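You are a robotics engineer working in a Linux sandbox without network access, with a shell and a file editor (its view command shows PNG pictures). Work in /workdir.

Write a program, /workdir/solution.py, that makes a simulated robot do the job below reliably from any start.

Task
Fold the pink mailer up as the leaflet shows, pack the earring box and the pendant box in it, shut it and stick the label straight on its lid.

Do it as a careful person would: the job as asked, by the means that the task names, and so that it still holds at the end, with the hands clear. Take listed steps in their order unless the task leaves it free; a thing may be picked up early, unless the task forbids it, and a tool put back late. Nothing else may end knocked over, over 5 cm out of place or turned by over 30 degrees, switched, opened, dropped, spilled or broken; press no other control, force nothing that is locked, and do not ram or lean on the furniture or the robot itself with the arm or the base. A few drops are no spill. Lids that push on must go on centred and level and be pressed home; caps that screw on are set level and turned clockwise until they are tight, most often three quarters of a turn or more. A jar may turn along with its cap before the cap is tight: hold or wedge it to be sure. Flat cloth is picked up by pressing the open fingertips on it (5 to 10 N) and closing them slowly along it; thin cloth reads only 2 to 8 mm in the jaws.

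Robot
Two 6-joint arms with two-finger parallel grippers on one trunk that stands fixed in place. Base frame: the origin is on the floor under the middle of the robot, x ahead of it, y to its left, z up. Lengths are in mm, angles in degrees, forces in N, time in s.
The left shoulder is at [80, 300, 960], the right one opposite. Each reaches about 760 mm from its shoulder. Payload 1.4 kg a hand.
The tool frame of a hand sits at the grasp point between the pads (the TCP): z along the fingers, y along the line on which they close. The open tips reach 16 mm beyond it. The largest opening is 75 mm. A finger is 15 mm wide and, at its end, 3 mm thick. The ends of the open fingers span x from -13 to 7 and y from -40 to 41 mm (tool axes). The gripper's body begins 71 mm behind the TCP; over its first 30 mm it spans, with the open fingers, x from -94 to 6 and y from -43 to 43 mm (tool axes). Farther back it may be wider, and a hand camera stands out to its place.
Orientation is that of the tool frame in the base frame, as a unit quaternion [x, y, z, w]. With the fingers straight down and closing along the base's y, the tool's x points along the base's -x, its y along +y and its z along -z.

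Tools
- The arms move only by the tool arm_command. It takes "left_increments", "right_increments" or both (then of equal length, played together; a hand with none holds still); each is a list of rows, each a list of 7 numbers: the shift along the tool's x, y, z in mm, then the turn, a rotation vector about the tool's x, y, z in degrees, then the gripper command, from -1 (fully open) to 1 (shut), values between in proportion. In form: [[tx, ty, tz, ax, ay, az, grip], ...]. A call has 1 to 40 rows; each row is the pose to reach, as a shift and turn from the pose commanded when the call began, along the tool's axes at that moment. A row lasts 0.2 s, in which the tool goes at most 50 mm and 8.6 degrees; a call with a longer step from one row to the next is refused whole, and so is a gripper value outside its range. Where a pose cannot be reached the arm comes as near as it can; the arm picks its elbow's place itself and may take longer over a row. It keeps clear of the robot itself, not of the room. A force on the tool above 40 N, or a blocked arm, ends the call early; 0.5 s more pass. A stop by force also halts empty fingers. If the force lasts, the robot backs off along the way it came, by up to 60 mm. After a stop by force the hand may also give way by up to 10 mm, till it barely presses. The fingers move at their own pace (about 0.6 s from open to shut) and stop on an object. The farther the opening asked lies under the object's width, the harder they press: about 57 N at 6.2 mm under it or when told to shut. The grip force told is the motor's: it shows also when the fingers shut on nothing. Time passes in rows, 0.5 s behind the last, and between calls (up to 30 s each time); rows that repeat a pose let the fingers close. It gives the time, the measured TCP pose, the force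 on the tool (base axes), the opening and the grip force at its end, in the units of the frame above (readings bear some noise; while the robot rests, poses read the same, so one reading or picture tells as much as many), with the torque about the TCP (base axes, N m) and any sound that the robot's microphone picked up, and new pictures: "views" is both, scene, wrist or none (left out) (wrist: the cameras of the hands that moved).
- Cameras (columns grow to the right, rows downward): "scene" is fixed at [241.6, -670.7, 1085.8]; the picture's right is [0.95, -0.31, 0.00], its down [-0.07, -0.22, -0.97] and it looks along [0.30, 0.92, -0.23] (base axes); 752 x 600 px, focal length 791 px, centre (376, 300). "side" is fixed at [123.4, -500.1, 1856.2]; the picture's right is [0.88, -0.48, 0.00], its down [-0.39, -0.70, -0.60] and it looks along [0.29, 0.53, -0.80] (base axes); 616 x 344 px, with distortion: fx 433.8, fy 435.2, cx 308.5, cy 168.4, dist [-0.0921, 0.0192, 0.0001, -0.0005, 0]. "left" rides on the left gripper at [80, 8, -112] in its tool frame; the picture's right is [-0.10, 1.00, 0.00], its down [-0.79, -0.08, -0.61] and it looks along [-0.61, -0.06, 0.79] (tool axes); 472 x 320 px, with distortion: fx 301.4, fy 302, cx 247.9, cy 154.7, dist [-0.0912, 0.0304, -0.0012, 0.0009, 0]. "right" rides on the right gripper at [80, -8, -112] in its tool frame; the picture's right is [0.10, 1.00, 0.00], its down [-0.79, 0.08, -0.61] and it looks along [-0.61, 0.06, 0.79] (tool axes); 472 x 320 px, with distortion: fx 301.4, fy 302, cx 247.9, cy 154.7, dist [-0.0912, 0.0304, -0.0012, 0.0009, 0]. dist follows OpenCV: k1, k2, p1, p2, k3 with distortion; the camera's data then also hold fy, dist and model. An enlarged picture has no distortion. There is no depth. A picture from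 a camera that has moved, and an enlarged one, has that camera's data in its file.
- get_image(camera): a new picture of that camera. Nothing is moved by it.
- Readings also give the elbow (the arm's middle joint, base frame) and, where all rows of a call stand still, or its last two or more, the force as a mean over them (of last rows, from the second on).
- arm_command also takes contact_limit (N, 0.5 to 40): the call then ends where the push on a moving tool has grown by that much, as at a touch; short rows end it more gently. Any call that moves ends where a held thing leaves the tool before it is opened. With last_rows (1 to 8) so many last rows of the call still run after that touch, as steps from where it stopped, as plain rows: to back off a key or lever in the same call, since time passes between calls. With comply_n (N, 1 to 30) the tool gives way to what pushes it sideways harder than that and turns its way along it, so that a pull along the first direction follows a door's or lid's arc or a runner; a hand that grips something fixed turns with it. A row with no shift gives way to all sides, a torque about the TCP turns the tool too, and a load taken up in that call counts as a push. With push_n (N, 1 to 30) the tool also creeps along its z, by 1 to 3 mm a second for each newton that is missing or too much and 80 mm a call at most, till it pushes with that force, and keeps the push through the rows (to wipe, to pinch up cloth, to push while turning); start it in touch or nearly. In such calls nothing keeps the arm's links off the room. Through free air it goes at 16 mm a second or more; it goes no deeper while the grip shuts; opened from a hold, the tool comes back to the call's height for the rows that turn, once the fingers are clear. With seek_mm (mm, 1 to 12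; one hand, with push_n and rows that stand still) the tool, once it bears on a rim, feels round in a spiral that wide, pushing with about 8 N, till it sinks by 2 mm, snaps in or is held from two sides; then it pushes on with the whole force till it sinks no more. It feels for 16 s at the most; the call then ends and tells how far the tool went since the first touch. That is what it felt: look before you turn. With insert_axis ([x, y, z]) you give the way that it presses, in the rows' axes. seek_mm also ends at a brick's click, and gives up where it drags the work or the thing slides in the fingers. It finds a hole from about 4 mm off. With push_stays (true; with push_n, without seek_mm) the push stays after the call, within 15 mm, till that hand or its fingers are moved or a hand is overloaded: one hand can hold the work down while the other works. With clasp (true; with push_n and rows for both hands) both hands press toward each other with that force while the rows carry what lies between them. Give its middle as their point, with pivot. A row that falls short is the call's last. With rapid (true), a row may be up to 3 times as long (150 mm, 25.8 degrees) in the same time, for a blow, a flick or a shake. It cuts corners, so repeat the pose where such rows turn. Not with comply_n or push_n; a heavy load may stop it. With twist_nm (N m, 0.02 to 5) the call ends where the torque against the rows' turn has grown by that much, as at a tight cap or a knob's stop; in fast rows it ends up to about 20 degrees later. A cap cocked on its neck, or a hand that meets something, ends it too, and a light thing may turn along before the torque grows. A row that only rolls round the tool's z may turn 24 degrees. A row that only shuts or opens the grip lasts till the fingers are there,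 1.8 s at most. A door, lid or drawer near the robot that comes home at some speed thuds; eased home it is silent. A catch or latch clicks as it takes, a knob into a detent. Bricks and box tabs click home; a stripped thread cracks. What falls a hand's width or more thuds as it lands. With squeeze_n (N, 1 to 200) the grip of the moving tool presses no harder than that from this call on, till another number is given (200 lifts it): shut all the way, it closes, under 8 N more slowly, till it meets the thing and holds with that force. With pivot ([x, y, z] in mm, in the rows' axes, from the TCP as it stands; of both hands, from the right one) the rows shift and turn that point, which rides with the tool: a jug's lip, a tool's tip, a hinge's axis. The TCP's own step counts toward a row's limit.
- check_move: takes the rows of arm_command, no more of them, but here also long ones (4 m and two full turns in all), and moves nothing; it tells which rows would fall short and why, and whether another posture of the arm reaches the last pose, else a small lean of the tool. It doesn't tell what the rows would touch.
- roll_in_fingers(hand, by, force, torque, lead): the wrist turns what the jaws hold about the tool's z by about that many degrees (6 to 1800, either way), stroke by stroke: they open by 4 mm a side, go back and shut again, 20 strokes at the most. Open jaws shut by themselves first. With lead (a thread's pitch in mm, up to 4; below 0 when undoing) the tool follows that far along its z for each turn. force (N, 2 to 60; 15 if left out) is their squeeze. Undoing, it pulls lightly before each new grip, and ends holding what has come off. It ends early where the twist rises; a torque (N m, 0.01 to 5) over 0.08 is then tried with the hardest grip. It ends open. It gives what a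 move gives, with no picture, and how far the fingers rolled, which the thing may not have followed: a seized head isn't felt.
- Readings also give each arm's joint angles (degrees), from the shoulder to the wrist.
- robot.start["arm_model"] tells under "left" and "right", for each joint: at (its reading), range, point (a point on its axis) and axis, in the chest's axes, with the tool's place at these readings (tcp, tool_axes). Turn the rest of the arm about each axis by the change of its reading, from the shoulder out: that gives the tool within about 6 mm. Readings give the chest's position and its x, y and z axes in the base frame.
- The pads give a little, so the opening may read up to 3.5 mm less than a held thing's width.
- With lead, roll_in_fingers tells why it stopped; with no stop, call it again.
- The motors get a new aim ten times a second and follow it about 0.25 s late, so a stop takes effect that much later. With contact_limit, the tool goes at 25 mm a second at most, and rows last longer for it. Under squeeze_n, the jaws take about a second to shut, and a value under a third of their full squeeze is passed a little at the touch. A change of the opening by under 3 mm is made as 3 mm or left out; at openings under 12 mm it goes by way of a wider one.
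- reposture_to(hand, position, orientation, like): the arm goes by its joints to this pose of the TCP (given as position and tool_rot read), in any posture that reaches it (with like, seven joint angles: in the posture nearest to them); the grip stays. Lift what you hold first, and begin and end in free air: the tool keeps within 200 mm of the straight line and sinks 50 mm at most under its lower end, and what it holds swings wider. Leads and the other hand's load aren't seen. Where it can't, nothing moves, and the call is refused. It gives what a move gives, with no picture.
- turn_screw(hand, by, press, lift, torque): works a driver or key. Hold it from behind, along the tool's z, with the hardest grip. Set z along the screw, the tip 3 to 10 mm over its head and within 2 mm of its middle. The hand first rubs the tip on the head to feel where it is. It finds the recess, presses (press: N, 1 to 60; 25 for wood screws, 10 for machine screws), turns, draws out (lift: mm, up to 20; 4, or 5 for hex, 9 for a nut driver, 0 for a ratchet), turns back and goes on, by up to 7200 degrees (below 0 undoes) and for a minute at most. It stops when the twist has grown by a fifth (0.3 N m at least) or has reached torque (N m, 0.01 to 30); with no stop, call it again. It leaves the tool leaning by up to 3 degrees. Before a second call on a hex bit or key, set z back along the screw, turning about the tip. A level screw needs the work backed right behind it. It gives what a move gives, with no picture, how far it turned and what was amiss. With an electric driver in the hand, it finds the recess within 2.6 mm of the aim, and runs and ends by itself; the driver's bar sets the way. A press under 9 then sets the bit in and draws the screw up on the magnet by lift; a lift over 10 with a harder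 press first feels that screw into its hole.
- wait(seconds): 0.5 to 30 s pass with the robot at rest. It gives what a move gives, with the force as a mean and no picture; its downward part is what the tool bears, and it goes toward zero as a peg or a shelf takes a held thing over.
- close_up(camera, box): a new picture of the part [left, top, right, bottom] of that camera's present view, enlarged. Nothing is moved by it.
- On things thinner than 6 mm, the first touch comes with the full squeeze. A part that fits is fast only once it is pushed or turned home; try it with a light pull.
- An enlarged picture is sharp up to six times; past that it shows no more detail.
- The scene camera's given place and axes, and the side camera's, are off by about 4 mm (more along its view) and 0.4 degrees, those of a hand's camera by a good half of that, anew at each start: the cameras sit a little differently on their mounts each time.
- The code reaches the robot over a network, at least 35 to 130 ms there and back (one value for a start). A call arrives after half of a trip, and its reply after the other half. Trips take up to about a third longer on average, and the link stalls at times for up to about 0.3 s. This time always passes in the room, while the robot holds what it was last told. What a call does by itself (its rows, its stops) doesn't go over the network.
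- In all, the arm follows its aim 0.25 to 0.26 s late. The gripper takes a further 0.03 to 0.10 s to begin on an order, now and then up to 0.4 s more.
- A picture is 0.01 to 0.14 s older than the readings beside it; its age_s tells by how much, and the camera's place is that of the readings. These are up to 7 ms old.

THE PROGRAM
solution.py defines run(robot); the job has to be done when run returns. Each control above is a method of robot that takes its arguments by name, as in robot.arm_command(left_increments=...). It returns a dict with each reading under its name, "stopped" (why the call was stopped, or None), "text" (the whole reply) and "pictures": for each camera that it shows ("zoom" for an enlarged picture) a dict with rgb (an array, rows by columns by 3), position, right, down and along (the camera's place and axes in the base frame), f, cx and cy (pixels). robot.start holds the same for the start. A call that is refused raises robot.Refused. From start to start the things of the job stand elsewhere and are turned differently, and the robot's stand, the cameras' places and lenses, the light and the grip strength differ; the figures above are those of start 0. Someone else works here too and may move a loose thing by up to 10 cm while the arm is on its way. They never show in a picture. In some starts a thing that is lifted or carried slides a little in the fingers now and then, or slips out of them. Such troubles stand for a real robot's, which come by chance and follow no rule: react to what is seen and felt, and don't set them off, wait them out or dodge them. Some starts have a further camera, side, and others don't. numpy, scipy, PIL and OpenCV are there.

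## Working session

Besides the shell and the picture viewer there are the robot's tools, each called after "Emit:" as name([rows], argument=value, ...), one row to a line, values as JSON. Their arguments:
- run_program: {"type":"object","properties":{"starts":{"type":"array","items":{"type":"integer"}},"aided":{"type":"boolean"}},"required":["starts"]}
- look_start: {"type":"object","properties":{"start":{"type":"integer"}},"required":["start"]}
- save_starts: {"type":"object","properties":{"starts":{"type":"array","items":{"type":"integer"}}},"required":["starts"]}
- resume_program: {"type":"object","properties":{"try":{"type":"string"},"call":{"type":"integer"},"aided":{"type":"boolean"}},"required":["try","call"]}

Start 0 reads:
time_s: 0.0
left_position: [353.2, 305.4, 949.3]
left_tool_rot: [0.008, 1.0, 0.005, -0.001]
left_wrist_force: [-0.3, -0.8, 0.1]
left_torque: [0.03, -0.01, 0.0]
left_width: 75.1
left_grip_force: 0.1
left_joint angles: [-0.5, 14.6, 0.0, 95.1, 70.4, 90.6, -1.4]
left_elbow: [146.1, 301.1, 1214.8]
right_position: [266.7, -50.4, 948.9]
right_tool_rot: [-0.008, 1.0, -0.001, 0.001]
right_wrist_force: [0.2, -0.2, 0.9]
right_torque: [-0.02, 0.01, -0.03]
right_width: 75.1
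right_grip_force: 0.1
right_joint angles: [45.0, 18.3, 0.0, 90.3, 71.4, 90.2, 44.1]
right_elbow: [133.1, -227.0, 1210.9]
chest position: [0.0, -0.3, 960.1]
chest axes: [[1.0, 0.0, 0.0], [0.0, 1.0, 0.0], [0.0, 0.0, 1.0]]
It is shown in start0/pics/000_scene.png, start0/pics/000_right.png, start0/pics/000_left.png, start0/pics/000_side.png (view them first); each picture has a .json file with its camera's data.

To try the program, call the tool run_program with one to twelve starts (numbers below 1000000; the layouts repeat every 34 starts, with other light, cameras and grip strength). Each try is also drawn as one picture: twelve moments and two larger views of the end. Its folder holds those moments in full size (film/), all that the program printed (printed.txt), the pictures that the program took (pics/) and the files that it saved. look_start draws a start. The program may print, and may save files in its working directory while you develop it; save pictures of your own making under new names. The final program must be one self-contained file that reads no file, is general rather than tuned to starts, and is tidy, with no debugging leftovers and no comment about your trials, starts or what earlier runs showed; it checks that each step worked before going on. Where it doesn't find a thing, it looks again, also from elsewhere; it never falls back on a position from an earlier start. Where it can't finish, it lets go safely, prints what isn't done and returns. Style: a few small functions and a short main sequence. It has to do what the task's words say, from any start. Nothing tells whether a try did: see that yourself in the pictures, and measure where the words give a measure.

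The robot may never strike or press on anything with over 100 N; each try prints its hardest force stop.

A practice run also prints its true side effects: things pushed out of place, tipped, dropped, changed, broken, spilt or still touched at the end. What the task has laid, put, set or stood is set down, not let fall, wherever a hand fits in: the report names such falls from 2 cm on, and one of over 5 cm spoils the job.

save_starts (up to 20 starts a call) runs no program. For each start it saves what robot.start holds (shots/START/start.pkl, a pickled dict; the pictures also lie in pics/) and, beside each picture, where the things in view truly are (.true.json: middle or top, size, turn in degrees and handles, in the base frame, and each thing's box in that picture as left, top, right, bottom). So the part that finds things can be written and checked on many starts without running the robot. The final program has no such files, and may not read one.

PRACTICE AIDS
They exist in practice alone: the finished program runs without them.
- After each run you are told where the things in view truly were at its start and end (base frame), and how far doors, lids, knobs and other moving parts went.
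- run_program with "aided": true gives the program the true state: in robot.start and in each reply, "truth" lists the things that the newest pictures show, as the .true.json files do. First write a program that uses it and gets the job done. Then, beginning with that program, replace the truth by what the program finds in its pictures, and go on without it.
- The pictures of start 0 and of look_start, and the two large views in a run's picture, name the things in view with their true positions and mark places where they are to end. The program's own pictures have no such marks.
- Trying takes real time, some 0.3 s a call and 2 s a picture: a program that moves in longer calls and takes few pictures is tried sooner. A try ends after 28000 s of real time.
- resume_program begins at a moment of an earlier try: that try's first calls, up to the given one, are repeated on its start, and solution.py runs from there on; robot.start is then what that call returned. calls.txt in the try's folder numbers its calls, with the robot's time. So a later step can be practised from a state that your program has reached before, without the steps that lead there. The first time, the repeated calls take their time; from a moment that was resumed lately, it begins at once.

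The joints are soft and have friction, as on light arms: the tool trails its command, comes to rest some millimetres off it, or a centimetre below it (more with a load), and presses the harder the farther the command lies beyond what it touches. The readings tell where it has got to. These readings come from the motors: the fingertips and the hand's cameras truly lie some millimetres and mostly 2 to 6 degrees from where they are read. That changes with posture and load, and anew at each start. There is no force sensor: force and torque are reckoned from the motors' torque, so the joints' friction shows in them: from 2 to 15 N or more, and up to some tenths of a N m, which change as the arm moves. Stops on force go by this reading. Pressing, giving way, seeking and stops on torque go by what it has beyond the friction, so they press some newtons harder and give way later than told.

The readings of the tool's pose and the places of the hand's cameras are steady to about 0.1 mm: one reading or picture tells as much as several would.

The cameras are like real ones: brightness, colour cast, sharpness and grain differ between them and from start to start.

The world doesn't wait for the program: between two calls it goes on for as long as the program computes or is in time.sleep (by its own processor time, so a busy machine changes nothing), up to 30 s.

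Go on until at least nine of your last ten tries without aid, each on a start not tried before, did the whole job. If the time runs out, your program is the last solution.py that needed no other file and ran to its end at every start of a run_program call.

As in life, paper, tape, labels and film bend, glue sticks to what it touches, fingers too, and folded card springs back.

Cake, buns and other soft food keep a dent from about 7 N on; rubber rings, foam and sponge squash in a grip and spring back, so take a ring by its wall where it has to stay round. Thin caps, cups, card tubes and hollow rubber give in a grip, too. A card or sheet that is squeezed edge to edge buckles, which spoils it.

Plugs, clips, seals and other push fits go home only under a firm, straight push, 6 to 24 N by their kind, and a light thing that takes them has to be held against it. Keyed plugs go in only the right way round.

```bash
cd /workdir; ls -laR . | head -50; cat start0/pics/*.json; nproc; free -g; python3 -c "import cv2, numpy, scipy; print(cv2.__version__, numpy.__version__, scipy.__version__)"
```

```text
.:
total 16
drwxr-xr-x  4 agent agent 4096 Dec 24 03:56 .
drwxr-xr-x 22 root  root  4096 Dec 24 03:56 ..
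drwxr-xr-x  2 agent agent 4096 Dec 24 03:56 pics
drwxr-xr-x  3 agent agent 4096 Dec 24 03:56 start0

./pics:
total 8
drwxr-xr-x 2 agent agent 4096 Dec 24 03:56 .
drwxr-xr-x 4 agent agent 4096 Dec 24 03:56 ..

./start0:
total 12
drwxr-xr-x 3 agent agent 4096 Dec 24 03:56 .
drwxr-xr-x 4 agent agent 4096 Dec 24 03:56 ..
drwxr-xr-x 2 agent agent 4096 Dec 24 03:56 pics

./start0/pics:
total 1408
drwxr-xr-x 2 agent agent   4096 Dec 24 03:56 .
drwxr-xr-x 3 agent agent   4096 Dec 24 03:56 ..
-rw-r--r-- 1 agent agent    276 Jan  1  1970 000_left.json
-rw-r--r-- 1 agent agent 185900 Jan  1  1970 000_left.png
-rw-r--r-- 1 agent agent    275 Jan  1  1970 000_right.json
-rw-r--r-- 1 agent agent 215692 Jan  1  1970 000_right.png
-rw-r--r-- 1 agent agent    197 Jan  1  1970 000_scene.json
-rw-r--r-- 1 agent agent 686235 Jan  1  1970 000_scene.png
-rw-r--r-- 1 agent agent    276 Jan  1  1970 000_side.json
-rw-r--r-- 1 agent agent 320954 Jan  1  1970 000_side.png
{"position": [273.7, 313.4, 1061.3], "right": [0.1136, 0.9934, 0.0102], "down": [0.7853, -0.0961, 0.6116], "along": [0.6086, -0.0615, -0.7911], "f": 301.4, "cx": 247.9, "cy": 154.7, "fy": 302.0, "dist": [-0.0912, 0.0304, -0.0012, 0.0009, 0], "model": "radial", "age_s": 0.031}{"position": [187.8, -59.6, 1060.2], "right": [-0.1133, 0.9936, -0.0021], "down": [0.7836, 0.0906, 0.6147], "along": [0.6109, 0.068, -0.7887], "f": 301.4, "cx": 247.9, "cy": 154.7, "fy": 302.0, "dist": [-0.0912, 0.0304, -0.0012, 0.0009, 0], "model": "radial", "age_s": 0.043}{"position": [241.6, -670.7, 1085.8], "right": [0.9506, -0.3105, 0.0], "down": [-0.0726, -0.2223, -0.9723], "along": [0.3019, 0.9242, -0.2339], "f": 790.7, "cx": 376.0, "cy": 300.0, "age_s": 0.092}{"position": [123.4, -500.1, 1856.2], "right": [0.8758, -0.4826, 0.0], "down": [-0.3862, -0.7009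, -0.5996], "along": [0.2894, 0.5252, -0.8003], "f": 433.8, "cx": 308.5, "cy": 168.4, "fy": 435.2, "dist": [-0.0921, 0.0192, 0.0001, -0.0005, 0], "model": "radial", "age_s": 0.047}2
               total        used        free      shared  buff/cache   available
Mem:               3           0           3           0           0           3
Swap:              0           0           0
4.12.0 2.3.5 1.16.1
```

View /workdir/start0/pics/000_scene.png

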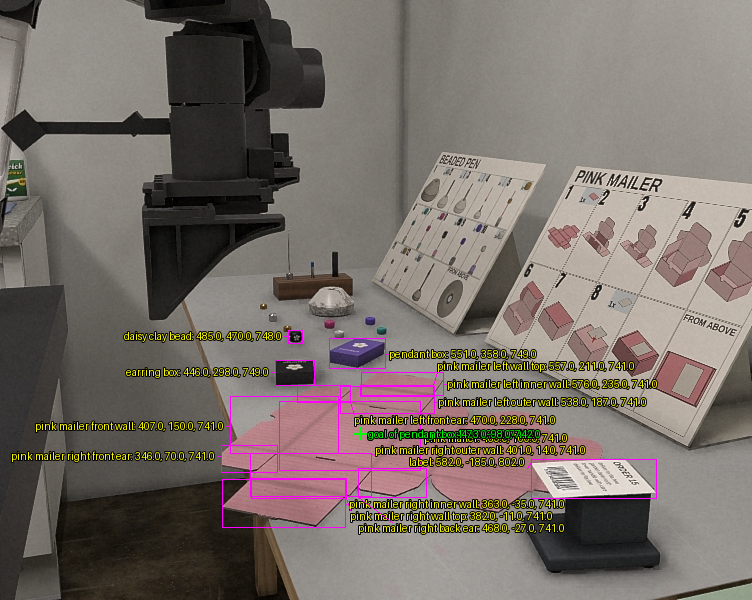

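View /workdir/start0/pics/000_right.png

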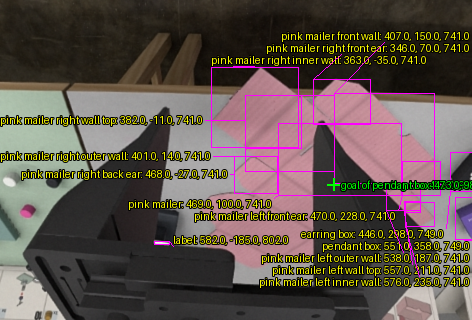

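View /workdir/start0/pics/000_left.png

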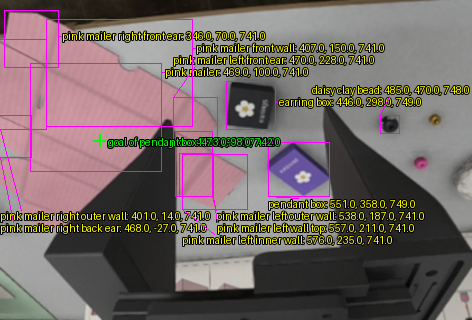

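View /workdir/start0/pics/000_side.png

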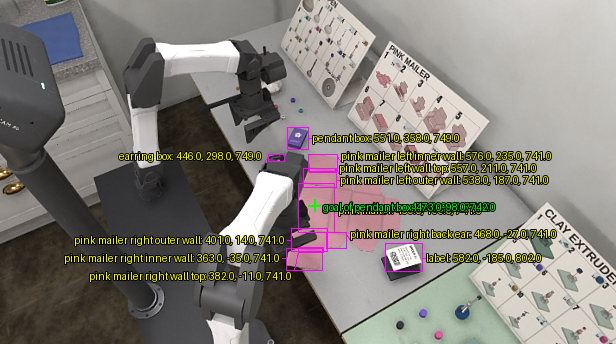

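Emit:
save_starts(starts=[0,1,2,3,4,5,6,7,8,9,10,11,12,13,14,15,16,17,18,19])

```text
shots/0: start.pkl, pics/000_scene.true.json, pics/000_right.true.json, pics/000_left.true.json, pics/000_side.true.json
shots/1: start.pkl, pics/000_scene.true.json, pics/000_right.true.json, pics/000_left.true.json, pics/000_side.true.json
shots/2: start.pkl, pics/000_scene.true.json, pics/000_right.true.json, pics/000_left.true.json, pics/000_side.true.json
shots/3: start.pkl, pics/000_scene.true.json, pics/000_right.true.json, pics/000_left.true.json, pics/000_side.true.json
shots/4: start.pkl, pics/000_scene.true.json, pics/000_right.true.json, pics/000_left.true.json, pics/000_side.true.json
shots/5: start.pkl, pics/000_scene.true.json, pics/000_right.true.json, pics/000_left.true.json, pics/000_side.true.json
shots/6: start.pkl, pics/000_scene.true.json, pics/000_right.true.json, pics/000_left.true.json, pics/000_side.true.json
shots/7: start.pkl, pics/000_scene.true.json, pics/000_right.true.json, pics/000_left.true.json, pics/000_side.true.json
shots/8: start.pkl, pics/000_scene.true.json, pics/000_right.true.json, pics/000_left.true.json, pics/000_side.true.json
shots/9: start.pkl, pics/000_scene.true.json, pics/000_right.true.json, pics/000_left.true.json, pics/000_side.true.json
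shots/10: start.pkl, pics/000_scene.true.json, pics/000_right.true.json, pics/000_left.true.json, pics/000_side.true.json
shots/11: start.pkl, pics/000_scene.true.json, pics/000_right.true.json, pics/000_left.true.json, pics/000_side.true.json
shots/12: start.pkl, pics/000_scene.true.json, pics/000_right.true.json, pics/000_left.true.json, pics/000_side.true.json
shots/13: start.pkl, pics/000_scene.true.json, pics/000_right.true.json, pics/000_left.true.json, pics/000_side.true.json
shots/14: start.pkl, pics/000_scene.true.json, pics/000_right.true.json, pics/000_left.true.json, pics/000_side.true.json
shots/15: start.pkl, pics/000_scene.true.json, pics/000_right.true.json, pics/000_left.true.json, pics/000_side.true.json
shots/16: start.pkl, pics/000_scene.true.json, pics/000_right.true.json, pics/000_left.true.json, pics/000_side.true.json
shots/17: start.pkl, pics/000_scene.true.json, pics/000_right.true.json, pics/000_left.true.json, pics/000_side.true.json
shots/18: start.pkl, pics/000_scene.true.json, pics/000_right.true.json, pics/000_left.true.json, pics/000_side.true.json
shots/19: start.pkl, pics/000_scene.true.json, pics/000_right.true.json, pics/000_left.true.json, pics/000_side.true.json
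```

Emit:
save_starts(starts=[20,21,22,23,24,25,26,27,28,29,30,31,32,33])

```text
shots/20: start.pkl, pics/000_scene.true.json, pics/000_right.true.json, pics/000_left.true.json, pics/000_side.true.json
shots/21: start.pkl, pics/000_scene.true.json, pics/000_right.true.json, pics/000_left.true.json, pics/000_side.true.json
shots/22: start.pkl, pics/000_scene.true.json, pics/000_right.true.json, pics/000_left.true.json, pics/000_side.true.json
shots/23: start.pkl, pics/000_scene.true.json, pics/000_right.true.json, pics/000_left.true.json, pics/000_side.true.json
shots/24: start.pkl, pics/000_scene.true.json, pics/000_right.true.json, pics/000_left.true.json, pics/000_side.true.json
shots/25: start.pkl, pics/000_scene.true.json, pics/000_right.true.json, pics/000_left.true.json, pics/000_side.true.json
shots/26: start.pkl, pics/000_scene.true.json, pics/000_right.true.json, pics/000_left.true.json, pics/000_side.true.json
shots/27: start.pkl, pics/000_scene.true.json, pics/000_right.true.json, pics/000_left.true.json, pics/000_side.true.json
shots/28: start.pkl, pics/000_scene.true.json, pics/000_right.true.json, pics/000_left.true.json, pics/000_side.true.json
shots/29: start.pkl, pics/000_scene.true.json, pics/000_right.true.json, pics/000_left.true.json, pics/000_side.true.json
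shots/30: start.pkl, pics/000_scene.true.json, pics/000_right.true.json, pics/000_left.true.json, pics/000_side.true.json
shots/31: start.pkl, pics/000_scene.true.json, pics/000_right.true.json, pics/000_left.true.json, pics/000_side.true.json
shots/32: start.pkl, pics/000_scene.true.json, pics/000_right.true.json, pics/000_left.true.json, pics/000_side.true.json
shots/33: start.pkl, pics/000_scene.true.json, pics/000_right.true.json, pics/000_left.true.json, pics/000_side.true.json
```

```bash
cd /workdir; ls shots/0/pics; cat shots/0/pics/000_scene.true.json; python3 -c "
import pickle
s=pickle.load(open('shots/0/start.pkl','rb'))
for k,v in s.items():
    if k=='pictures':
        for c,p in v.items(): print(c,{a:(b if a!='rgb' else b.shape) for a,b in p.items()})
    else: print(k,v)
"
```

```text
000_left.json
000_left.png
000_left.true.json
000_right.json
000_right.png
000_right.true.json
000_scene.json
000_scene.png
000_scene.true.json
000_side.json
000_side.png
000_side.true.json
{"time_s": 0.0, "things": [{"name": "pink mailer", "centre": [469.0, 100.0, 741.0], "size": [161.0, 102.0, 2.0], "yaw": -128.0, "tilt": 0, "foot_top_z": [740.0, 742.0], "box": [279, 401, 420, 470]}, {"name": "earring box", "centre": [446.0, 298.0, 749.0], "size": [50.0, 50.0, 18.0], "yaw": 168.0, "tilt": 0, "foot_top_z": [740.0, 758.0], "box": [275, 360, 314, 385]}, {"name": "pink mailer inside", "top": [473.0, 98.0, 742.0], "size": [122.0, 76.0], "yaw": -128.0}, {"name": "pendant box", "centre": [551.0, 358.0, 749.0], "size": [48.0, 75.0, 18.0], "yaw": -48.0, "tilt": 0, "foot_top_z": [740.0, 758.0], "box": [329, 338, 385, 368]}, {"name": "label", "centre": [582.0, -185.0, 802.0], "size": [60.0, 80.0, 0.0], "yaw": -103.0, "tilt": 0, "foot_top_z": [802.0, 803.0], "box": [531, 459, 656,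 498]}, {"name": "pink mailer right inner wall", "centre": [363.0, -35.0, 741.0], "handles": [[350.0, -51.0, 741.0]], "moves": "turns", "axis": [-0.78, 0.62, 0.0], "pivot": [380.0, -12.0, 741.0], "now": -0.0, "shut_open": [90.0, 0.0], "box": [222, 479, 345, 527]}, {"name": "pink mailer right wall top", "centre": [382.0, -11.0, 741.0], "moves": "turns", "axis": [-0.78, 0.62, 0.0], "pivot": [383.0, -9.0, 741.0], "now": -0.0, "shut_open": [90.0, 0.0], "box": [251, 478, 346, 498]}, {"name": "pink mailer left front ear", "centre": [470.0, 228.0, 741.0], "handles": [[484.0, 239.0, 741.0]], "moves": "turns", "axis": [0.78, -0.62, 0.0], "pivot": [455.0, 212.0, 741.0], "now": -0.0, "shut_open": [90.0, 0.0], "box": [297, 385, 350, 402]}, {"name": "pink mailer right front ear", "centre": [346.0, 70.0, 741.0], "handles": [[338.0, 54.0, 741.0]], "moves": "turns", "axis": [-0.78, 0.62, 0.0], "pivot": [358.0, 89.0, 741.0], "now": -0.0, "shut_open": [90.0, 0.0], "box": [221, 445, 277, 472]}, {"name": "pink mailer right outer wall", "centre": [401.0, 14.0, 741.0], "moves": "turns", "axis": [-0.78, 0.62, 0.0], "pivot": [419.0, 37.0, 741.0], "now": -0.0, "shut_open": [90.0, 0.0], "box": [250, 453, 371, 496]}, {"name": "pink mailer front wall", "centre": [407.0, 150.0, 741.0], "moves": "turns", "axis": [0.62, 0.78, 0.0], "pivot": [429.0, 132.0, 741.0], "now": 0.0, "shut_open": [90.0, 0.0], "box": [230, 396, 338, 453]}, {"name": "pink mailer right back ear", "centre": [468.0, -27.0, 741.0], "handles": [[455.0, -38.0, 741.0]], "moves": "turns", "axis": [-0.78, 0.62, 0.0], "pivot": [484.0, -11.0, 741.0], "now": 0.0, "shut_open": [90.0, 0.0], "box": [358, 468, 426, 497]}, {"name": "daisy clay bead", "centre": [485.0, 470.0, 748.0], "size": [18.0, 18.0, 16.0], "yaw": -90.0, "tilt": 0, "foot_top_z":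 [740.0, 756.0], "box": [288, 330, 302, 343]}, {"name": "pink mailer left outer wall", "centre": [538.0, 187.0, 741.0], "moves": "turns", "axis": [0.78, -0.62, 0.0], "pivot": [519.0, 164.0, 741.0], "now": -0.0, "shut_open": [90.0, 0.0], "box": [340, 386, 434, 413]}, {"name": "pink mailer left wall top", "centre": [557.0, 211.0, 741.0], "moves": "turns", "axis": [0.78, -0.62, 0.0], "pivot": [555.0, 209.0, 741.0], "now": -0.0, "shut_open": [90.0, 0.0], "box": [360, 385, 433, 396]}, {"name": "pink mailer left inner wall", "centre": [576.0, 235.0, 741.0], "handles": [[589.0, 252.0, 741.0]], "moves": "turns", "axis": [0.78, -0.62, 0.0], "pivot": [558.0, 213.0, 741.0], "now": -0.0, "shut_open": [90.0, 0.0], "box": [361, 372, 443, 395]}]}stopped None
text time_s: 0.0
left_position: [353.2, 305.4, 949.3]
left_tool_rot: [0.008, 1.0, 0.005, -0.001]
left_wrist_force: [-0.3, -0.8, 0.1]
left_torque: [0.03, -0.01, 0.0]
left_width: 75.1
left_grip_force: 0.1
left_joint angles: [-0.5, 14.6, 0.0, 95.1, 70.4, 90.6, -1.4]
left_elbow: [146.1, 301.1, 1214.8]
right_position: [266.7, -50.4, 948.9]
right_tool_rot: [-0.008, 1.0, -0.001, 0.001]
right_wrist_force: [0.2, -0.2, 0.9]
right_torque: [-0.02, 0.01, -0.03]
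right_width: 75.1
right_grip_force: 0.1
right_joint angles: [45.0, 18.3, 0.0, 90.3, 71.4, 90.2, 44.1]
right_elbow: [133.1, -227.0, 1210.9]
chest position: [0.0, -0.3, 960.1]
chest axes: [[1.0, 0.0, 0.0], [0.0, 1.0, 0.0], [0.0, 0.0, 1.0]]
time_s 0.0
left_position [353.2, 305.4, 949.3]
left_tool_rot [0.008, 1.0, 0.005, -0.001]
left_wrist_force [-0.3, -0.8, 0.1]
left_torque [0.03, -0.01, 0.0]
left_width 75.1
left_grip_force 0.1
left_joint angles [-0.5, 14.6, 0.0, 95.1, 70.4, 90.6, -1.4]
left_elbow [146.1, 301.1, 1214.8]
right_position [266.7, -50.4, 948.9]
right_tool_rot [-0.008, 1.0, -0.001, 0.001]
right_wrist_force [0.2, -0.2, 0.9]
right_torque [-0.02, 0.01, -0.03]
right_width 75.1
right_grip_force 0.1
right_joint angles [45.0, 18.3, 0.0, 90.3, 71.4, 90.2, 44.1]
right_elbow [133.1, -227.0, 1210.9]
chest position [0.0, -0.3, 960.1]
chest axes [[1.0, 0.0, 0.0], [0.0, 1.0, 0.0], [0.0, 0.0, 1.0]]
scene {'position': array([ 241.6, -670.7, 1085.8]), 'right': array([ 0.9506, -0.3105,  0.    ]), 'down': array([-0.0726, -0.2223, -0.9723]), 'along': array([ 0.3019,  0.9242, -0.2339]), 'f': 790.7, 'cx': 376.0, 'cy': 300.0, 'age_s': 0.092, 'rgb': (600, 752, 3)}
right {'position': array([ 187.8,  -59.6, 1060.2]), 'right': array([-0.1133,  0.9936, -0.0021]), 'down': array([0.7836, 0.0906, 0.6147]), 'along': array([ 0.6109,  0.068 , -0.7887]), 'f': 301.4, 'cx': 247.9, 'cy': 154.7, 'fy': 302.0, 'dist': array([-0.0912,  0.0304, -0.0012,  0.0009,  0.    ]), 'model': 'radial', 'age_s': 0.043, 'rgb': (320, 472, 3)}
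left {'position': array([ 273.7,  313.4, 1061.3]), 'right': array([0.1136, 0.9934, 0.0102]), 'down': array([ 0.7853, -0.0961,  0.6116]), 'along': array([ 0.6086, -0.0615, -0.7911]), 'f': 301.4, 'cx': 247.9, 'cy': 154.7, 'fy': 302.0, 'dist': array([-0.0912,  0.0304, -0.0012,  0.0009,  0.    ]), 'model': 'radial', 'age_s': 0.031, 'rgb': (320, 472, 3)}
side {'position': array([ 123.4, -500.1, 1856.2]), 'right': array([ 0.8758, -0.4826,  0.    ]), 'down': array([-0.3862, -0.7009, -0.5996]), 'along': array([ 0.2894,  0.5252, -0.8003]), 'f': 433.8, 'cx': 308.5, 'cy': 168.4, 'fy': 435.2, 'dist': array([-0.0921,  0.0192,  0.0001, -0.0005,  0.    ]), 'model': 'radial', 'age_s': 0.047, 'rgb': (344, 616, 3)}
arm_model {'left': {'at': [-0.5, 14.59, 0.0, 95.09, 70.37, 90.58, -1.4], 'range': [[-148.0, 173.0], [-88.0, 118.0], [0.0, 0.0], [2.0, 175.0], [-88.0, 88.0], [2.0, 178.0], [-118.0, 118.0]], 'point': [[60.0, 300.0, -40.9], [80.0, 300.2, 0.0], [80.0, 300.2, 0.0], [146.5, 300.7, 255.5], [397.4, 302.9, 229.5], [436.8, 303.3, 155.5], [397.3, 303.3, 120.2]], 'axis': [[0.0, 0.0, -1.0], [-0.0088, 1.0, 0.0], [0.0, 0.0, 0.0], [-0.0088, 1.0, 0.0], [-0.0088, 1.0, 0.0], [1.0, 0.0088, -0.0008], [0.0009, -0.0102, 0.9999]], 'slides': [False, False, False, False, False, False, False], 'tcp': [353.2, 305.3, -10.8], 'tool_axes': [[-0.9999, 0.0156, 0.001], [0.0156, 0.9998, 0.0101], [-0.0009, 0.0102, -0.9999]]}, 'right': {'at': [45.01, 18.32, 0.0, 90.27, 71.4, 90.17, 44.07], 'range': [[-148.0, 173.0], [-88.0, 118.0], [0.0, 0.0], [2.0, 175.0], [-88.0, 88.0], [2.0, 178.0], [-118.0, 118.0]], 'point': [[60.0, -300.0, -40.9], [74.1, -285.8, 0.0], [74.1, -285.8, 0.0], [132.8, -227.2, 250.6], [310.5, -49.4, 229.4], [338.4, -21.5, 155.4], [310.6, -49.5, 120.1]], 'axis': [[0.0, 0.0, 1.0], [-0.7073, 0.707, 0.0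], [0.0, 0.0, 0.0], [-0.7073, 0.707, 0.0], [-0.7073, 0.707, 0.0], [-0.707, -0.7073, -0.0002], [0.0022, -0.0019, -1.0]], 'slides': [False, False, False, False, False, False, False], 'tcp': [266.9, -50.4, -11.0], 'tool_axes': [[-0.9999, -0.0165, -0.0022], [-0.0165, 0.9999, -0.002], [0.0022, -0.0019, -1.0]]}}
```

```bash
cd /workdir; cat > summ.py <<'E'
import json,glob,pickle,numpy as np
for i in range(34):
    T={}
    for f in glob.glob(f'shots/{i}/pics/*.true.json'):
        for t in json.load(open(f))['things']: T[t['name']]=t
    s=pickle.load(open(f'shots/{i}/start.pkl','rb'))
    def g(n): 
        t=T.get(n)
        return (t['centre'],t['yaw']) if t else None
    print(i,g('pink mailer'),T['pink mailer']['size'],'E',g('earring box'),'P',g('pendant box'),'L',g('label'),s['pictures']['scene']['position'], 'side' in s['pictures'])
    if i==0:
        for n,t in T.items(): print('   ',t)
names=set()
for f in glob.glob('shots/*/pics/*.true.json'):
    for t in json.load(open(f))['things']: names.add(t['name'])
print(names)
E
python3 summ.py
```

```text
0 ([469.0, 100.0, 741.0], -128.0) [161.0, 102.0, 2.0] E ([446.0, 298.0, 749.0], 168.0) P ([551.0, 358.0, 749.0], -48.0) L ([582.0, -185.0, 802.0], -103.0) [ 241.6 -670.7 1085.8] True
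    {'name': 'pink mailer', 'centre': [469.0, 100.0, 741.0], 'size': [161.0, 102.0, 2.0], 'yaw': -128.0, 'tilt': 0, 'foot_top_z': [740.0, 742.0], 'box': [30, 63, 161, 171]}
    {'name': 'earring box', 'centre': [446.0, 298.0, 749.0], 'size': [50.0, 50.0, 18.0], 'yaw': 168.0, 'tilt': 0, 'foot_top_z': [740.0, 758.0], 'box': [226, 81, 275, 129]}
    {'name': 'pink mailer inside', 'top': [473.0, 98.0, 742.0], 'size': [122.0, 76.0], 'yaw': -128.0}
    {'name': 'pendant box', 'centre': [551.0, 358.0, 749.0], 'size': [48.0, 75.0, 18.0], 'yaw': -48.0, 'tilt': 0, 'foot_top_z': [740.0, 758.0], 'box': [268, 142, 329, 196]}
    {'name': 'label', 'centre': [582.0, -185.0, 802.0], 'size': [60.0, 80.0, 0.0], 'yaw': -103.0, 'tilt': 0, 'foot_top_z': [802.0, 803.0]}
    {'name': 'pink mailer right inner wall', 'centre': [363.0, -35.0, 741.0], 'handles': [[350.0, -51.0, 741.0]], 'moves': 'turns', 'axis': [-0.78, 0.62, 0.0], 'pivot': [380.0, -12.0, 741.0], 'now': -0.0, 'shut_open': [90.0, 0.0]}
    {'name': 'pink mailer right wall top', 'centre': [382.0, -11.0, 741.0], 'moves': 'turns', 'axis': [-0.78, 0.62, 0.0], 'pivot': [383.0, -9.0, 741.0], 'now': -0.0, 'shut_open': [90.0, 0.0]}
    {'name': 'pink mailer left front ear', 'centre': [470.0, 228.0, 741.0], 'handles': [[484.0, 239.0, 741.0]], 'moves': 'turns', 'axis': [0.78, -0.62, 0.0], 'pivot': [455.0, 212.0, 741.0], 'now': -0.0, 'shut_open': [90.0, 0.0], 'box': [173, 97, 217, 145]}
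    {'name': 'pink mailer right front ear', 'centre': [346.0, 70.0, 741.0], 'handles': [[338.0, 54.0, 741.0]], 'moves': 'turns', 'axis': [-0.78, 0.62, 0.0], 'pivot': [358.0, 89.0, 741.0], 'now': -0.0, 'shut_open': [90.0, 0.0], 'box': [4, 10, 58, 67]}
    {'name': 'pink mailer right outer wall', 'centre': [401.0, 14.0, 741.0], 'moves': 'turns', 'axis': [-0.78, 0.62, 0.0], 'pivot': [419.0, 37.0, 741.0], 'now': -0.0, 'shut_open': [90.0, 0.0], 'box': [-4, 39, 46, 129]}
    {'name': 'pink mailer front wall', 'centre': [407.0, 150.0, 741.0], 'moves': 'turns', 'axis': [0.62, 0.78, 0.0], 'pivot': [429.0, 132.0, 741.0], 'now': 0.0, 'shut_open': [90.0, 0.0], 'box': [46, 19, 192, 126]}
    {'name': 'pink mailer right back ear', 'centre': [468.0, -27.0, 741.0], 'handles': [[455.0, -38.0, 741.0]], 'moves': 'turns', 'axis': [-0.78, 0.62, 0.0], 'pivot': [484.0, -11.0, 741.0], 'now': 0.0, 'shut_open': [90.0, 0.0], 'box': [-4, 115, 31, 157]}
    {'name': 'daisy clay bead', 'centre': [485.0, 470.0, 748.0], 'size': [18.0, 18.0, 16.0], 'yaw': -90.0, 'tilt': 0, 'foot_top_z': [740.0, 756.0], 'box': [380, 115, 399, 133]}
    {'name': 'pink mailer left outer wall', 'centre': [538.0, 187.0, 741.0], 'moves': 'turns', 'axis': [0.78, -0.62, 0.0], 'pivot': [519.0, 164.0, 741.0], 'now': -0.0, 'shut_open': [90.0, 0.0], 'box': [175, 131, 212, 196]}
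    {'name': 'pink mailer left wall top', 'centre': [557.0, 211.0, 741.0], 'moves': 'turns', 'axis': [0.78, -0.62, 0.0], 'pivot': [555.0, 209.0, 741.0], 'now': -0.0, 'shut_open': [90.0, 0.0], 'box': [179, 153, 213, 196]}
    {'name': 'pink mailer left inner wall', 'centre': [576.0, 235.0, 741.0], 'handles': [[589.0, 252.0, 741.0]], 'moves': 'turns', 'axis': [0.78, -0.62, 0.0], 'pivot': [558.0, 213.0, 741.0], 'now': -0.0, 'shut_open': [90.0, 0.0], 'box': [182, 154, 247, 209]}
1 ([444.0, -70.0, 741.0], -95.0) [161.0, 102.0, 2.0] E ([663.0, 160.0, 749.0], -19.0) P ([626.0, 81.0, 749.0], -97.0) L ([622.0, -351.0, 802.0], -125.0) [  36.2 -733.3 1150.2] True
2 ([392.0, -14.0, 741.0], -72.0) [161.0, 102.0, 2.0] E ([458.0, 164.0, 749.0], -29.0) P ([578.0, 147.0, 751.0], -121.0) L ([527.0, -309.0, 802.0], -105.0) [   10.2 -1137.1  1180.8] True
3 ([428.0, -49.0, 741.0], 23.0) [161.0, 102.0, 2.0] E ([516.0, 227.0, 749.0], 13.0) P ([652.0, 167.0, 749.0], -1.0) L ([373.0, -309.0, 802.0], -104.0) [ 114.  -821.  1072.4] True
4 ([448.0, 54.0, 741.0], -114.0) [161.0, 102.0, 2.0] E ([450.0, 297.0, 749.0], -178.0) P ([632.0, 194.0, 749.0], -37.0) L ([626.0, -235.0, 802.0], -111.0) [ 304.2  843.8 1129.6] True
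5 ([402.0, 154.0, 741.0], -75.0) [161.0, 102.0, 2.0] E ([607.0, 253.0, 751.0], -101.0) P ([456.0, 399.0, 749.0], -119.0) L ([558.0, -187.0, 802.0], -103.0) [ 121.  1225.  1258.9] True
6 ([308.0, -19.0, 741.0], -110.0) [161.0, 102.0, 2.0] E ([438.0, 205.0, 749.0], -85.0) P ([540.0, 191.0, 749.0], 14.0) L ([444.0, -318.0, 802.0], -65.0) [ 236.6 -802.7 1170.1] True
7 ([464.0, -86.0, 741.0], 37.0) [161.0, 102.0, 2.0] E ([398.0, 223.0, 749.0], -177.0) P ([685.0, 240.0, 749.0], -10.0) L ([545.0, -273.0, 802.0], -64.0) [   69.8 -1094.6  1284.6] True
8 ([508.0, 132.0, 741.0], -155.0) [161.0, 102.0, 2.0] E ([479.0, 405.0, 749.0], 82.0) P ([368.0, 385.0, 749.0], -69.0) L ([323.0, -62.0, 802.0], -106.0) [ -19.2  883.3 1191.3] True
9 ([398.0, 17.0, 741.0], -76.0) [161.0, 102.0, 2.0] E ([448.0, 272.0, 749.0], 8.0) P ([369.0, 354.0, 749.0], 118.0) L ([578.0, -217.0, 802.0], -81.0) [ 220.8 -909.7 1062. ] True
10 ([488.0, -50.0, 741.0], 144.0) [161.0, 102.0, 2.0] E ([450.0, 231.0, 749.0], 81.0) P ([584.0, 174.0, 749.0], -149.0) L ([454.0, -340.0, 802.0], -111.0) [  24.1 -743.  1226. ] True
11 ([320.0, 170.0, 741.0], -108.0) [161.0, 102.0, 2.0] E ([328.0, 339.0, 751.0], 101.0) P ([524.0, 206.0, 751.0], 105.0) L ([464.0, -223.0, 802.0], -109.0) [  72.5  874.6 1056.5] True
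12 ([510.0, -37.0, 741.0], 47.0) [161.0, 102.0, 2.0] E ([449.0, 307.0, 749.0], 57.0) P ([620.0, 282.0, 749.0], -176.0) L ([596.0, -252.0, 802.0], -85.0) [ 355.   867.5 1225.6] True
13 ([394.0, -25.0, 741.0], -111.0) [161.0, 102.0, 2.0] E ([460.0, 312.0, 749.0], 126.0) P ([605.0, 249.0, 749.0], -171.0) L ([367.0, -281.0, 802.0], -91.0) [ 299.  -815.  1103.4] True
14 ([488.0, -34.0, 741.0], -51.0) [161.0, 102.0, 2.0] E ([376.0, 245.0, 749.0], 154.0) P ([479.0, 231.0, 749.0], 94.0) L ([584.0, -318.0, 802.0], -128.0) [ 249.2  790.2 1141.2] True
15 ([452.0, 169.0, 741.0], -106.0) [161.0, 102.0, 2.0] E ([316.0, 375.0, 749.0], 5.0) P ([411.0, 347.0, 750.0], 61.0) L ([505.0, -232.0, 802.0], -98.0) [ 308.6  931.8 1232.6] True
16 ([325.0, -59.0, 741.0], -91.0) [161.0, 102.0, 2.0] E ([264.0, 232.0, 749.0], -43.0) P ([484.0, 196.0, 749.0], -83.0) L ([462.0, -241.0, 802.0], -122.0) [  87.4  745.  1168. ] True
17 ([463.0, -6.0, 741.0], -114.0) [161.0, 102.0, 2.0] E ([377.0, 197.0, 749.0], 133.0) P ([655.0, 124.0, 749.0], 138.0) L ([552.0, -367.0, 802.0], -62.0) [ 356.5 -858.7 1172.1] True
18 ([473.0, 115.0, 741.0], -93.0) [161.0, 102.0, 2.0] E ([376.0, 347.0, 749.0], -171.0) P ([635.0, 308.0, 749.0], -42.0) L ([506.0, -230.0, 802.0], -72.0) [ 261.8  894.4 1138.1] True
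19 ([355.0, -110.0, 741.0], -64.0) [161.0, 102.0, 2.0] E ([425.0, 213.0, 749.0], -21.0) P ([552.0, 91.0, 750.0], -145.0) L ([557.0, -379.0, 802.0], -116.0) [ 180.6  728.6 1054.2] True
20 ([470.0, -91.0, 741.0], -108.0) [161.0, 102.0, 2.0] E ([510.0, 180.0, 749.0], 92.0) P ([641.0, 80.0, 749.0], -117.0) L ([522.0, -400.0, 802.0], -92.0) [ 350.7 -921.6 1155.7] True
21 ([347.0, 28.0, 741.0], -65.0) [161.0, 102.0, 2.0] E ([546.0, 319.0, 749.0], 11.0) P ([308.0, 329.0, 749.0], -29.0) L ([499.0, -162.0, 802.0], -113.0) [ 144.1 -728.1 1093.7] True
22 ([457.0, 38.0, 741.0], -114.0) [161.0, 102.0, 2.0] E ([399.0, 332.0, 749.0], 50.0) P ([689.0, 155.0, 749.0], 10.0) L ([646.0, -229.0, 802.0], -114.0) [ 449.7 -826.  1168.2] True
23 ([297.0, -32.0, 741.0], -77.0) [161.0, 102.0, 2.0] E ([383.0, 261.0, 749.0], -177.0) P ([493.0, 202.0, 749.0], 30.0) L ([532.0, -274.0, 802.0], -51.0) [  30.7  694.4 1226.1] True
24 ([486.0, -43.0, 741.0], 42.0) [161.0, 102.0, 2.0] E ([556.0, 199.0, 749.0], 174.0) P ([409.0, 251.0, 749.0], -147.0) L ([465.0, -301.0, 802.0], -50.0) [  50.9 -741.5 1177.2] True
25 ([483.0, 71.0, 741.0], -99.0) [161.0, 102.0, 2.0] E ([491.0, 302.0, 750.0], -65.0) P ([603.0, 193.0, 750.0], -32.0) L ([470.0, -285.0, 802.0], -112.0) [ 196.3 -799.8 1117.9] True
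26 ([485.0, -81.0, 741.0], -76.0) [161.0, 102.0, 2.0] E ([471.0, 241.0, 749.0], -131.0) P ([616.0, 203.0, 749.0], -37.0) L ([456.0, -356.0, 802.0], -87.0) [  -64.3 -1066.   1274.6] True
27 ([403.0, 132.0, 741.0], -57.0) [161.0, 102.0, 2.0] E ([505.0, 365.0, 749.0], -135.0) P ([631.0, 223.0, 751.0], -27.0) L ([577.0, -230.0, 802.0], -109.0) [ 374.   902.3 1072.4] True
28 ([392.0, -101.0, 741.0], -83.0) [161.0, 102.0, 2.0] E ([623.0, 63.0, 749.0], 89.0) P ([550.0, 187.0, 749.0], 33.0) L ([464.0, -368.0, 802.0], -80.0) [ 314.7 -874.6 1117.6] True
29 ([480.0, 143.0, 741.0], -84.0) [161.0, 102.0, 2.0] E ([500.0, 354.0, 751.0], -122.0) P ([628.0, 347.0, 749.0], -169.0) L ([713.0, -234.0, 802.0], -120.0) [ 169.4  806.8 1162.9] True
30 ([523.0, -67.0, 741.0], 62.0) [161.0, 102.0, 2.0] E ([315.0, 206.0, 749.0], 134.0) P ([408.0, 213.0, 749.0], -4.0) L ([315.0, -288.0, 802.0], -97.0) [  33.3 -771.9 1245.9] True
31 ([380.0, 211.0, 741.0], -128.0) [161.0, 102.0, 2.0] E ([524.0, 407.0, 749.0], 10.0) P ([601.0, 287.0, 749.0], 117.0) L ([553.0, -107.0, 802.0], -121.0) [  268.3 -1005.9  1220.5] True
32 ([452.0, 23.0, 741.0], -75.0) [161.0, 102.0, 2.0] E ([407.0, 331.0, 749.0], 74.0) P ([513.0, 278.0, 749.0], 46.0) L ([621.0, -153.0, 802.0], -105.0) [ 274.9 -754.  1038.8] True
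33 ([355.0, -1.0, 741.0], -83.0) [161.0, 102.0, 2.0] E ([501.0, 211.0, 749.0], 154.0) P ([242.0, 188.0, 749.0], 52.0) L ([467.0, -319.0, 802.0], -57.0) [   20.5 -1219.   1217.9] True
{'teal clay bead', 'pink mailer inside', 'pen parts block', 'pink mailer right lid wing', 'marble pen holder', 'pink mailer', 'white clay bead', 'brass spacer bead', 'pink mailer tuck flap', 'pink clay bead', 'pink mailer left back ear', 'ink refill', 'pink mailer right wall top', 'pink mailer left front ear', 'purple clay slug', 'pendant box', 'label', 'pink mailer front wall', 'pink mailer left inner wall', 'pink clay slug', 'pen finial', 'daisy clay bead', 'pink mailer right back ear', 'pink mailer back wall', 'pink mailer lid', 'black clay slug', 'pen barrel', 'pink mailer right front ear', 'pink mailer right inner wall', 'pink mailer left lid wing', 'pink mailer left outer wall', 'pink mailer right outer wall', 'label stand', 'pink mailer left wall top', 'earring box', 'white clay slug'}
```

```bash
cd /workdir; cat > mont.py <<'E'
import sys,cv2,numpy as np
def mont(files,out,cols=3,w=None,labels=None):
    ims=[cv2.imread(f) if isinstance(f,str) else f for f in files]
    if w: ims=[cv2.resize(i,(w,int(i.shape[0]*w/i.shape[1])),interpolation=cv2.INTER_AREA if w<i.shape[1] else cv2.INTER_CUBIC) for i in ims]
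    H=max(i.shape[0] for i in ims);W=max(i.shape[1] for i in ims)
    rows=(len(ims)+cols-1)//cols
    M=np.zeros((rows*H,cols*W,3),np.uint8)
    for k,i in enumerate(ims):
        i=i.copy()
        lab=labels[k] if labels else (files[k][-34:] if isinstance(files[k],str) else str(k))
        cv2.putText(i,lab,(4,14),0,0.45,(0,0,0),3);cv2.putText(i,lab,(4,14),0,0.45,(0,255,255),1)
        M[k//cols*H:k//cols*H+i.shape[0],k%cols*W:k%cols*W+i.shape[1]]=i
    cv2.imwrite(out,M)
if __name__=='__main__':
    mont(sys.argv[4:],sys.argv[1],int(sys.argv[2]),int(sys.argv[3]) or None)
E
mkdir -p v; python3 mont.py v/a.jpg 3 616 shots/{1,2,3,7,8,10,11,12,16,23,30,33}/pics/000_side.png
python3 - <<'E'
import json,glob
for i in [4,1]:
    T={}
    for f in glob.glob(f'/workdir/shots/{i}/pics/*.true.json'):
        for t in json.load(open(f))['things']: T[t['name']]=t
    for n,t in T.items():
        t.pop('box',0)
        if 'mailer' in n or 'label' in n: print(t)
    print()
E
```

```text
{'name': 'pink mailer', 'centre': [448.0, 54.0, 741.0], 'size': [161.0, 102.0, 2.0], 'yaw': -114.0, 'tilt': 0, 'foot_top_z': [740.0, 742.0]}
{'name': 'pink mailer inside', 'top': [452.0, 52.0, 742.0], 'size': [122.0, 76.0], 'yaw': -114.0}
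{'name': 'label', 'centre': [626.0, -235.0, 802.0], 'size': [60.0, 80.0, 0.0], 'yaw': -111.0, 'tilt': 0, 'foot_top_z': [802.0, 803.0]}
{'name': 'pink mailer right inner wall', 'centre': [377.0, -103.0, 741.0], 'handles': [[368.0, -122.0, 741.0]], 'moves': 'turns', 'axis': [-0.91, 0.41, 0.0], 'pivot': [389.0, -77.0, 741.0], 'now': -0.0, 'shut_open': [90.0, 0.0]}
{'name': 'pink mailer right wall top', 'centre': [390.0, -75.0, 741.0], 'moves': 'turns', 'axis': [-0.91, 0.41, 0.0], 'pivot': [391.0, -72.0, 741.0], 'now': -0.0, 'shut_open': [90.0, 0.0]}
{'name': 'pink mailer front wall', 'centre': [376.0, 87.0, 741.0], 'moves': 'turns', 'axis': [0.41, 0.91, 0.0], 'pivot': [402.0, 75.0, 741.0], 'now': 0.0, 'shut_open': [90.0, 0.0]}
{'name': 'pink mailer right front ear', 'centre': [335.0, -5.0, 741.0], 'handles': [[332.0, -22.0, 741.0]], 'moves': 'turns', 'axis': [-0.91, 0.41, 0.0], 'pivot': [342.0, 16.0, 741.0], 'now': -0.0, 'shut_open': [90.0, 0.0]}
{'name': 'pink mailer right outer wall', 'centre': [403.0, -46.0, 741.0], 'moves': 'turns', 'axis': [-0.91, 0.41, 0.0], 'pivot': [415.0, -20.0, 741.0], 'now': -0.0, 'shut_open': [90.0, 0.0]}
{'name': 'pink mailer left front ear', 'centre': [419.0, 178.0, 741.0], 'handles': [[429.0, 192.0, 741.0]], 'moves': 'turns', 'axis': [0.91, -0.41, 0.0], 'pivot': [407.0, 159.0, 741.0], 'now': -0.0, 'shut_open': [90.0, 0.0]}
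{'name': 'pink mailer right back ear', 'centre': [478.0, -70.0, 741.0], 'handles': [[467.0, -84.0, 741.0]], 'moves': 'turns', 'axis': [-0.91, 0.41, 0.0], 'pivot': [489.0, -51.0, 741.0], 'now': 0.0, 'shut_open': [90.0, 0.0]}
{'name': 'pink mailer left outer wall', 'centre': [494.0, 154.0, 741.0], 'moves': 'turns', 'axis': [0.91, -0.41, 0.0], 'pivot': [482.0, 127.0, 741.0], 'now': -0.0, 'shut_open': [90.0, 0.0]}
{'name': 'pink mailer left wall top', 'centre': [507.0, 183.0, 741.0], 'moves': 'turns', 'axis': [0.91, -0.41, 0.0], 'pivot': [506.0, 180.0, 741.0], 'now': -0.0, 'shut_open': [90.0, 0.0]}
{'name': 'pink mailer left inner wall', 'centre': [519.0, 210.0, 741.0], 'handles': [[528.0, 229.0, 741.0]], 'moves': 'turns', 'axis': [0.91, -0.41, 0.0], 'pivot': [508.0, 185.0, 741.0], 'now': -0.0, 'shut_open': [90.0, 0.0]}
{'name': 'pink mailer right lid wing', 'centre': [555.0, -98.0, 741.0], 'handles': [[556.0, -121.0, 741.0]], 'moves': 'turns', 'axis': [-0.91, 0.41, 0.0], 'pivot': [562.0, -78.0, 741.0], 'now': 0.0, 'shut_open': [90.0, 0.0]}

{'name': 'pink mailer', 'centre': [444.0, -70.0, 741.0], 'size': [161.0, 102.0, 2.0], 'yaw': -95.0, 'tilt': 0, 'foot_top_z': [740.0, 742.0]}
{'name': 'pink mailer inside', 'top': [448.0, -70.0, 742.0], 'size': [122.0, 76.0], 'yaw': -95.0}
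{'name': 'label', 'centre': [622.0, -351.0, 802.0], 'size': [60.0, 80.0, 0.0], 'yaw': -125.0, 'tilt': 0, 'foot_top_z': [802.0, 803.0]}
{'name': 'pink mailer left front ear', 'centre': [376.0, 38.0, 741.0], 'handles': [[381.0, 54.0, 741.0]], 'moves': 'turns', 'axis': [1.0, -0.09, 0.0], 'pivot': [371.0, 16.0, 741.0], 'now': -0.0, 'shut_open': [90.0, 0.0]}
{'name': 'pink mailer right front ear', 'centre': [357.0, -163.0, 741.0], 'handles': [[359.0, -180.0, 741.0]], 'moves': 'turns', 'axis': [-1.0, 0.09, 0.0], 'pivot': [357.0, -140.0, 741.0], 'now': -0.0, 'shut_open': [90.0, 0.0]}
{'name': 'pink mailer left wall top', 'centre': [457.0, 71.0, 741.0], 'moves': 'turns', 'axis': [1.0, -0.09, 0.0], 'pivot': [457.0, 69.0, 741.0], 'now': -0.0, 'shut_open': [90.0, 0.0]}
{'name': 'pink mailer left inner wall', 'centre': [460.0, 101.0, 741.0], 'handles': [[462.0, 122.0, 741.0]], 'moves': 'turns', 'axis': [1.0, -0.09, 0.0], 'pivot': [458.0, 73.0, 741.0], 'now': -0.0, 'shut_open': [90.0, 0.0]}
{'name': 'pink mailer left outer wall', 'centre': [455.0, 40.0, 741.0], 'moves': 'turns', 'axis': [1.0, -0.09, 0.0], 'pivot': [452.0, 11.0, 741.0], 'now': -0.0, 'shut_open': [90.0, 0.0]}
{'name': 'pink mailer front wall', 'centre': [365.0, -62.0, 741.0], 'moves': 'turns', 'axis': [0.09, 1.0, 0.0], 'pivot': [394.0, -65.0, 741.0], 'now': 0.0, 'shut_open': [90.0, 0.0]}
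{'name': 'pink mailer right outer wall', 'centre': [434.0, -179.0, 741.0], 'moves': 'turns', 'axis': [-1.0, 0.09, 0.0], 'pivot': [437.0, -150.0, 741.0], 'now': -0.0, 'shut_open': [90.0, 0.0]}
{'name': 'pink mailer right wall top', 'centre': [431.0, -210.0, 741.0], 'moves': 'turns', 'axis': [-1.0, 0.09, 0.0], 'pivot': [432.0, -208.0, 741.0], 'now': -0.0, 'shut_open': [90.0, 0.0]}
{'name': 'pink mailer right inner wall', 'centre': [429.0, -241.0, 741.0], 'handles': [[427.0, -262.0, 741.0]], 'moves': 'turns', 'axis': [-1.0, 0.09, 0.0], 'pivot': [431.0, -213.0, 741.0], 'now': -0.0, 'shut_open': [90.0, 0.0]}
{'name': 'pink mailer left back ear', 'centre': [532.0, 23.0, 741.0], 'handles': [[529.0, 40.0, 741.0]], 'moves': 'turns', 'axis': [1.0, -0.09, 0.0], 'pivot': [532.0, 1.0, 741.0], 'now': 0.0, 'shut_open': [90.0, 0.0]}
{'name': 'pink mailer right back ear', 'centre': [513.0, -177.0, 741.0], 'handles': [[508.0, -193.0, 741.0]], 'moves': 'turns', 'axis': [-1.0, 0.09, 0.0], 'pivot': [517.0, -155.0, 741.0], 'now': 0.0, 'shut_open': [90.0, 0.0]}
```

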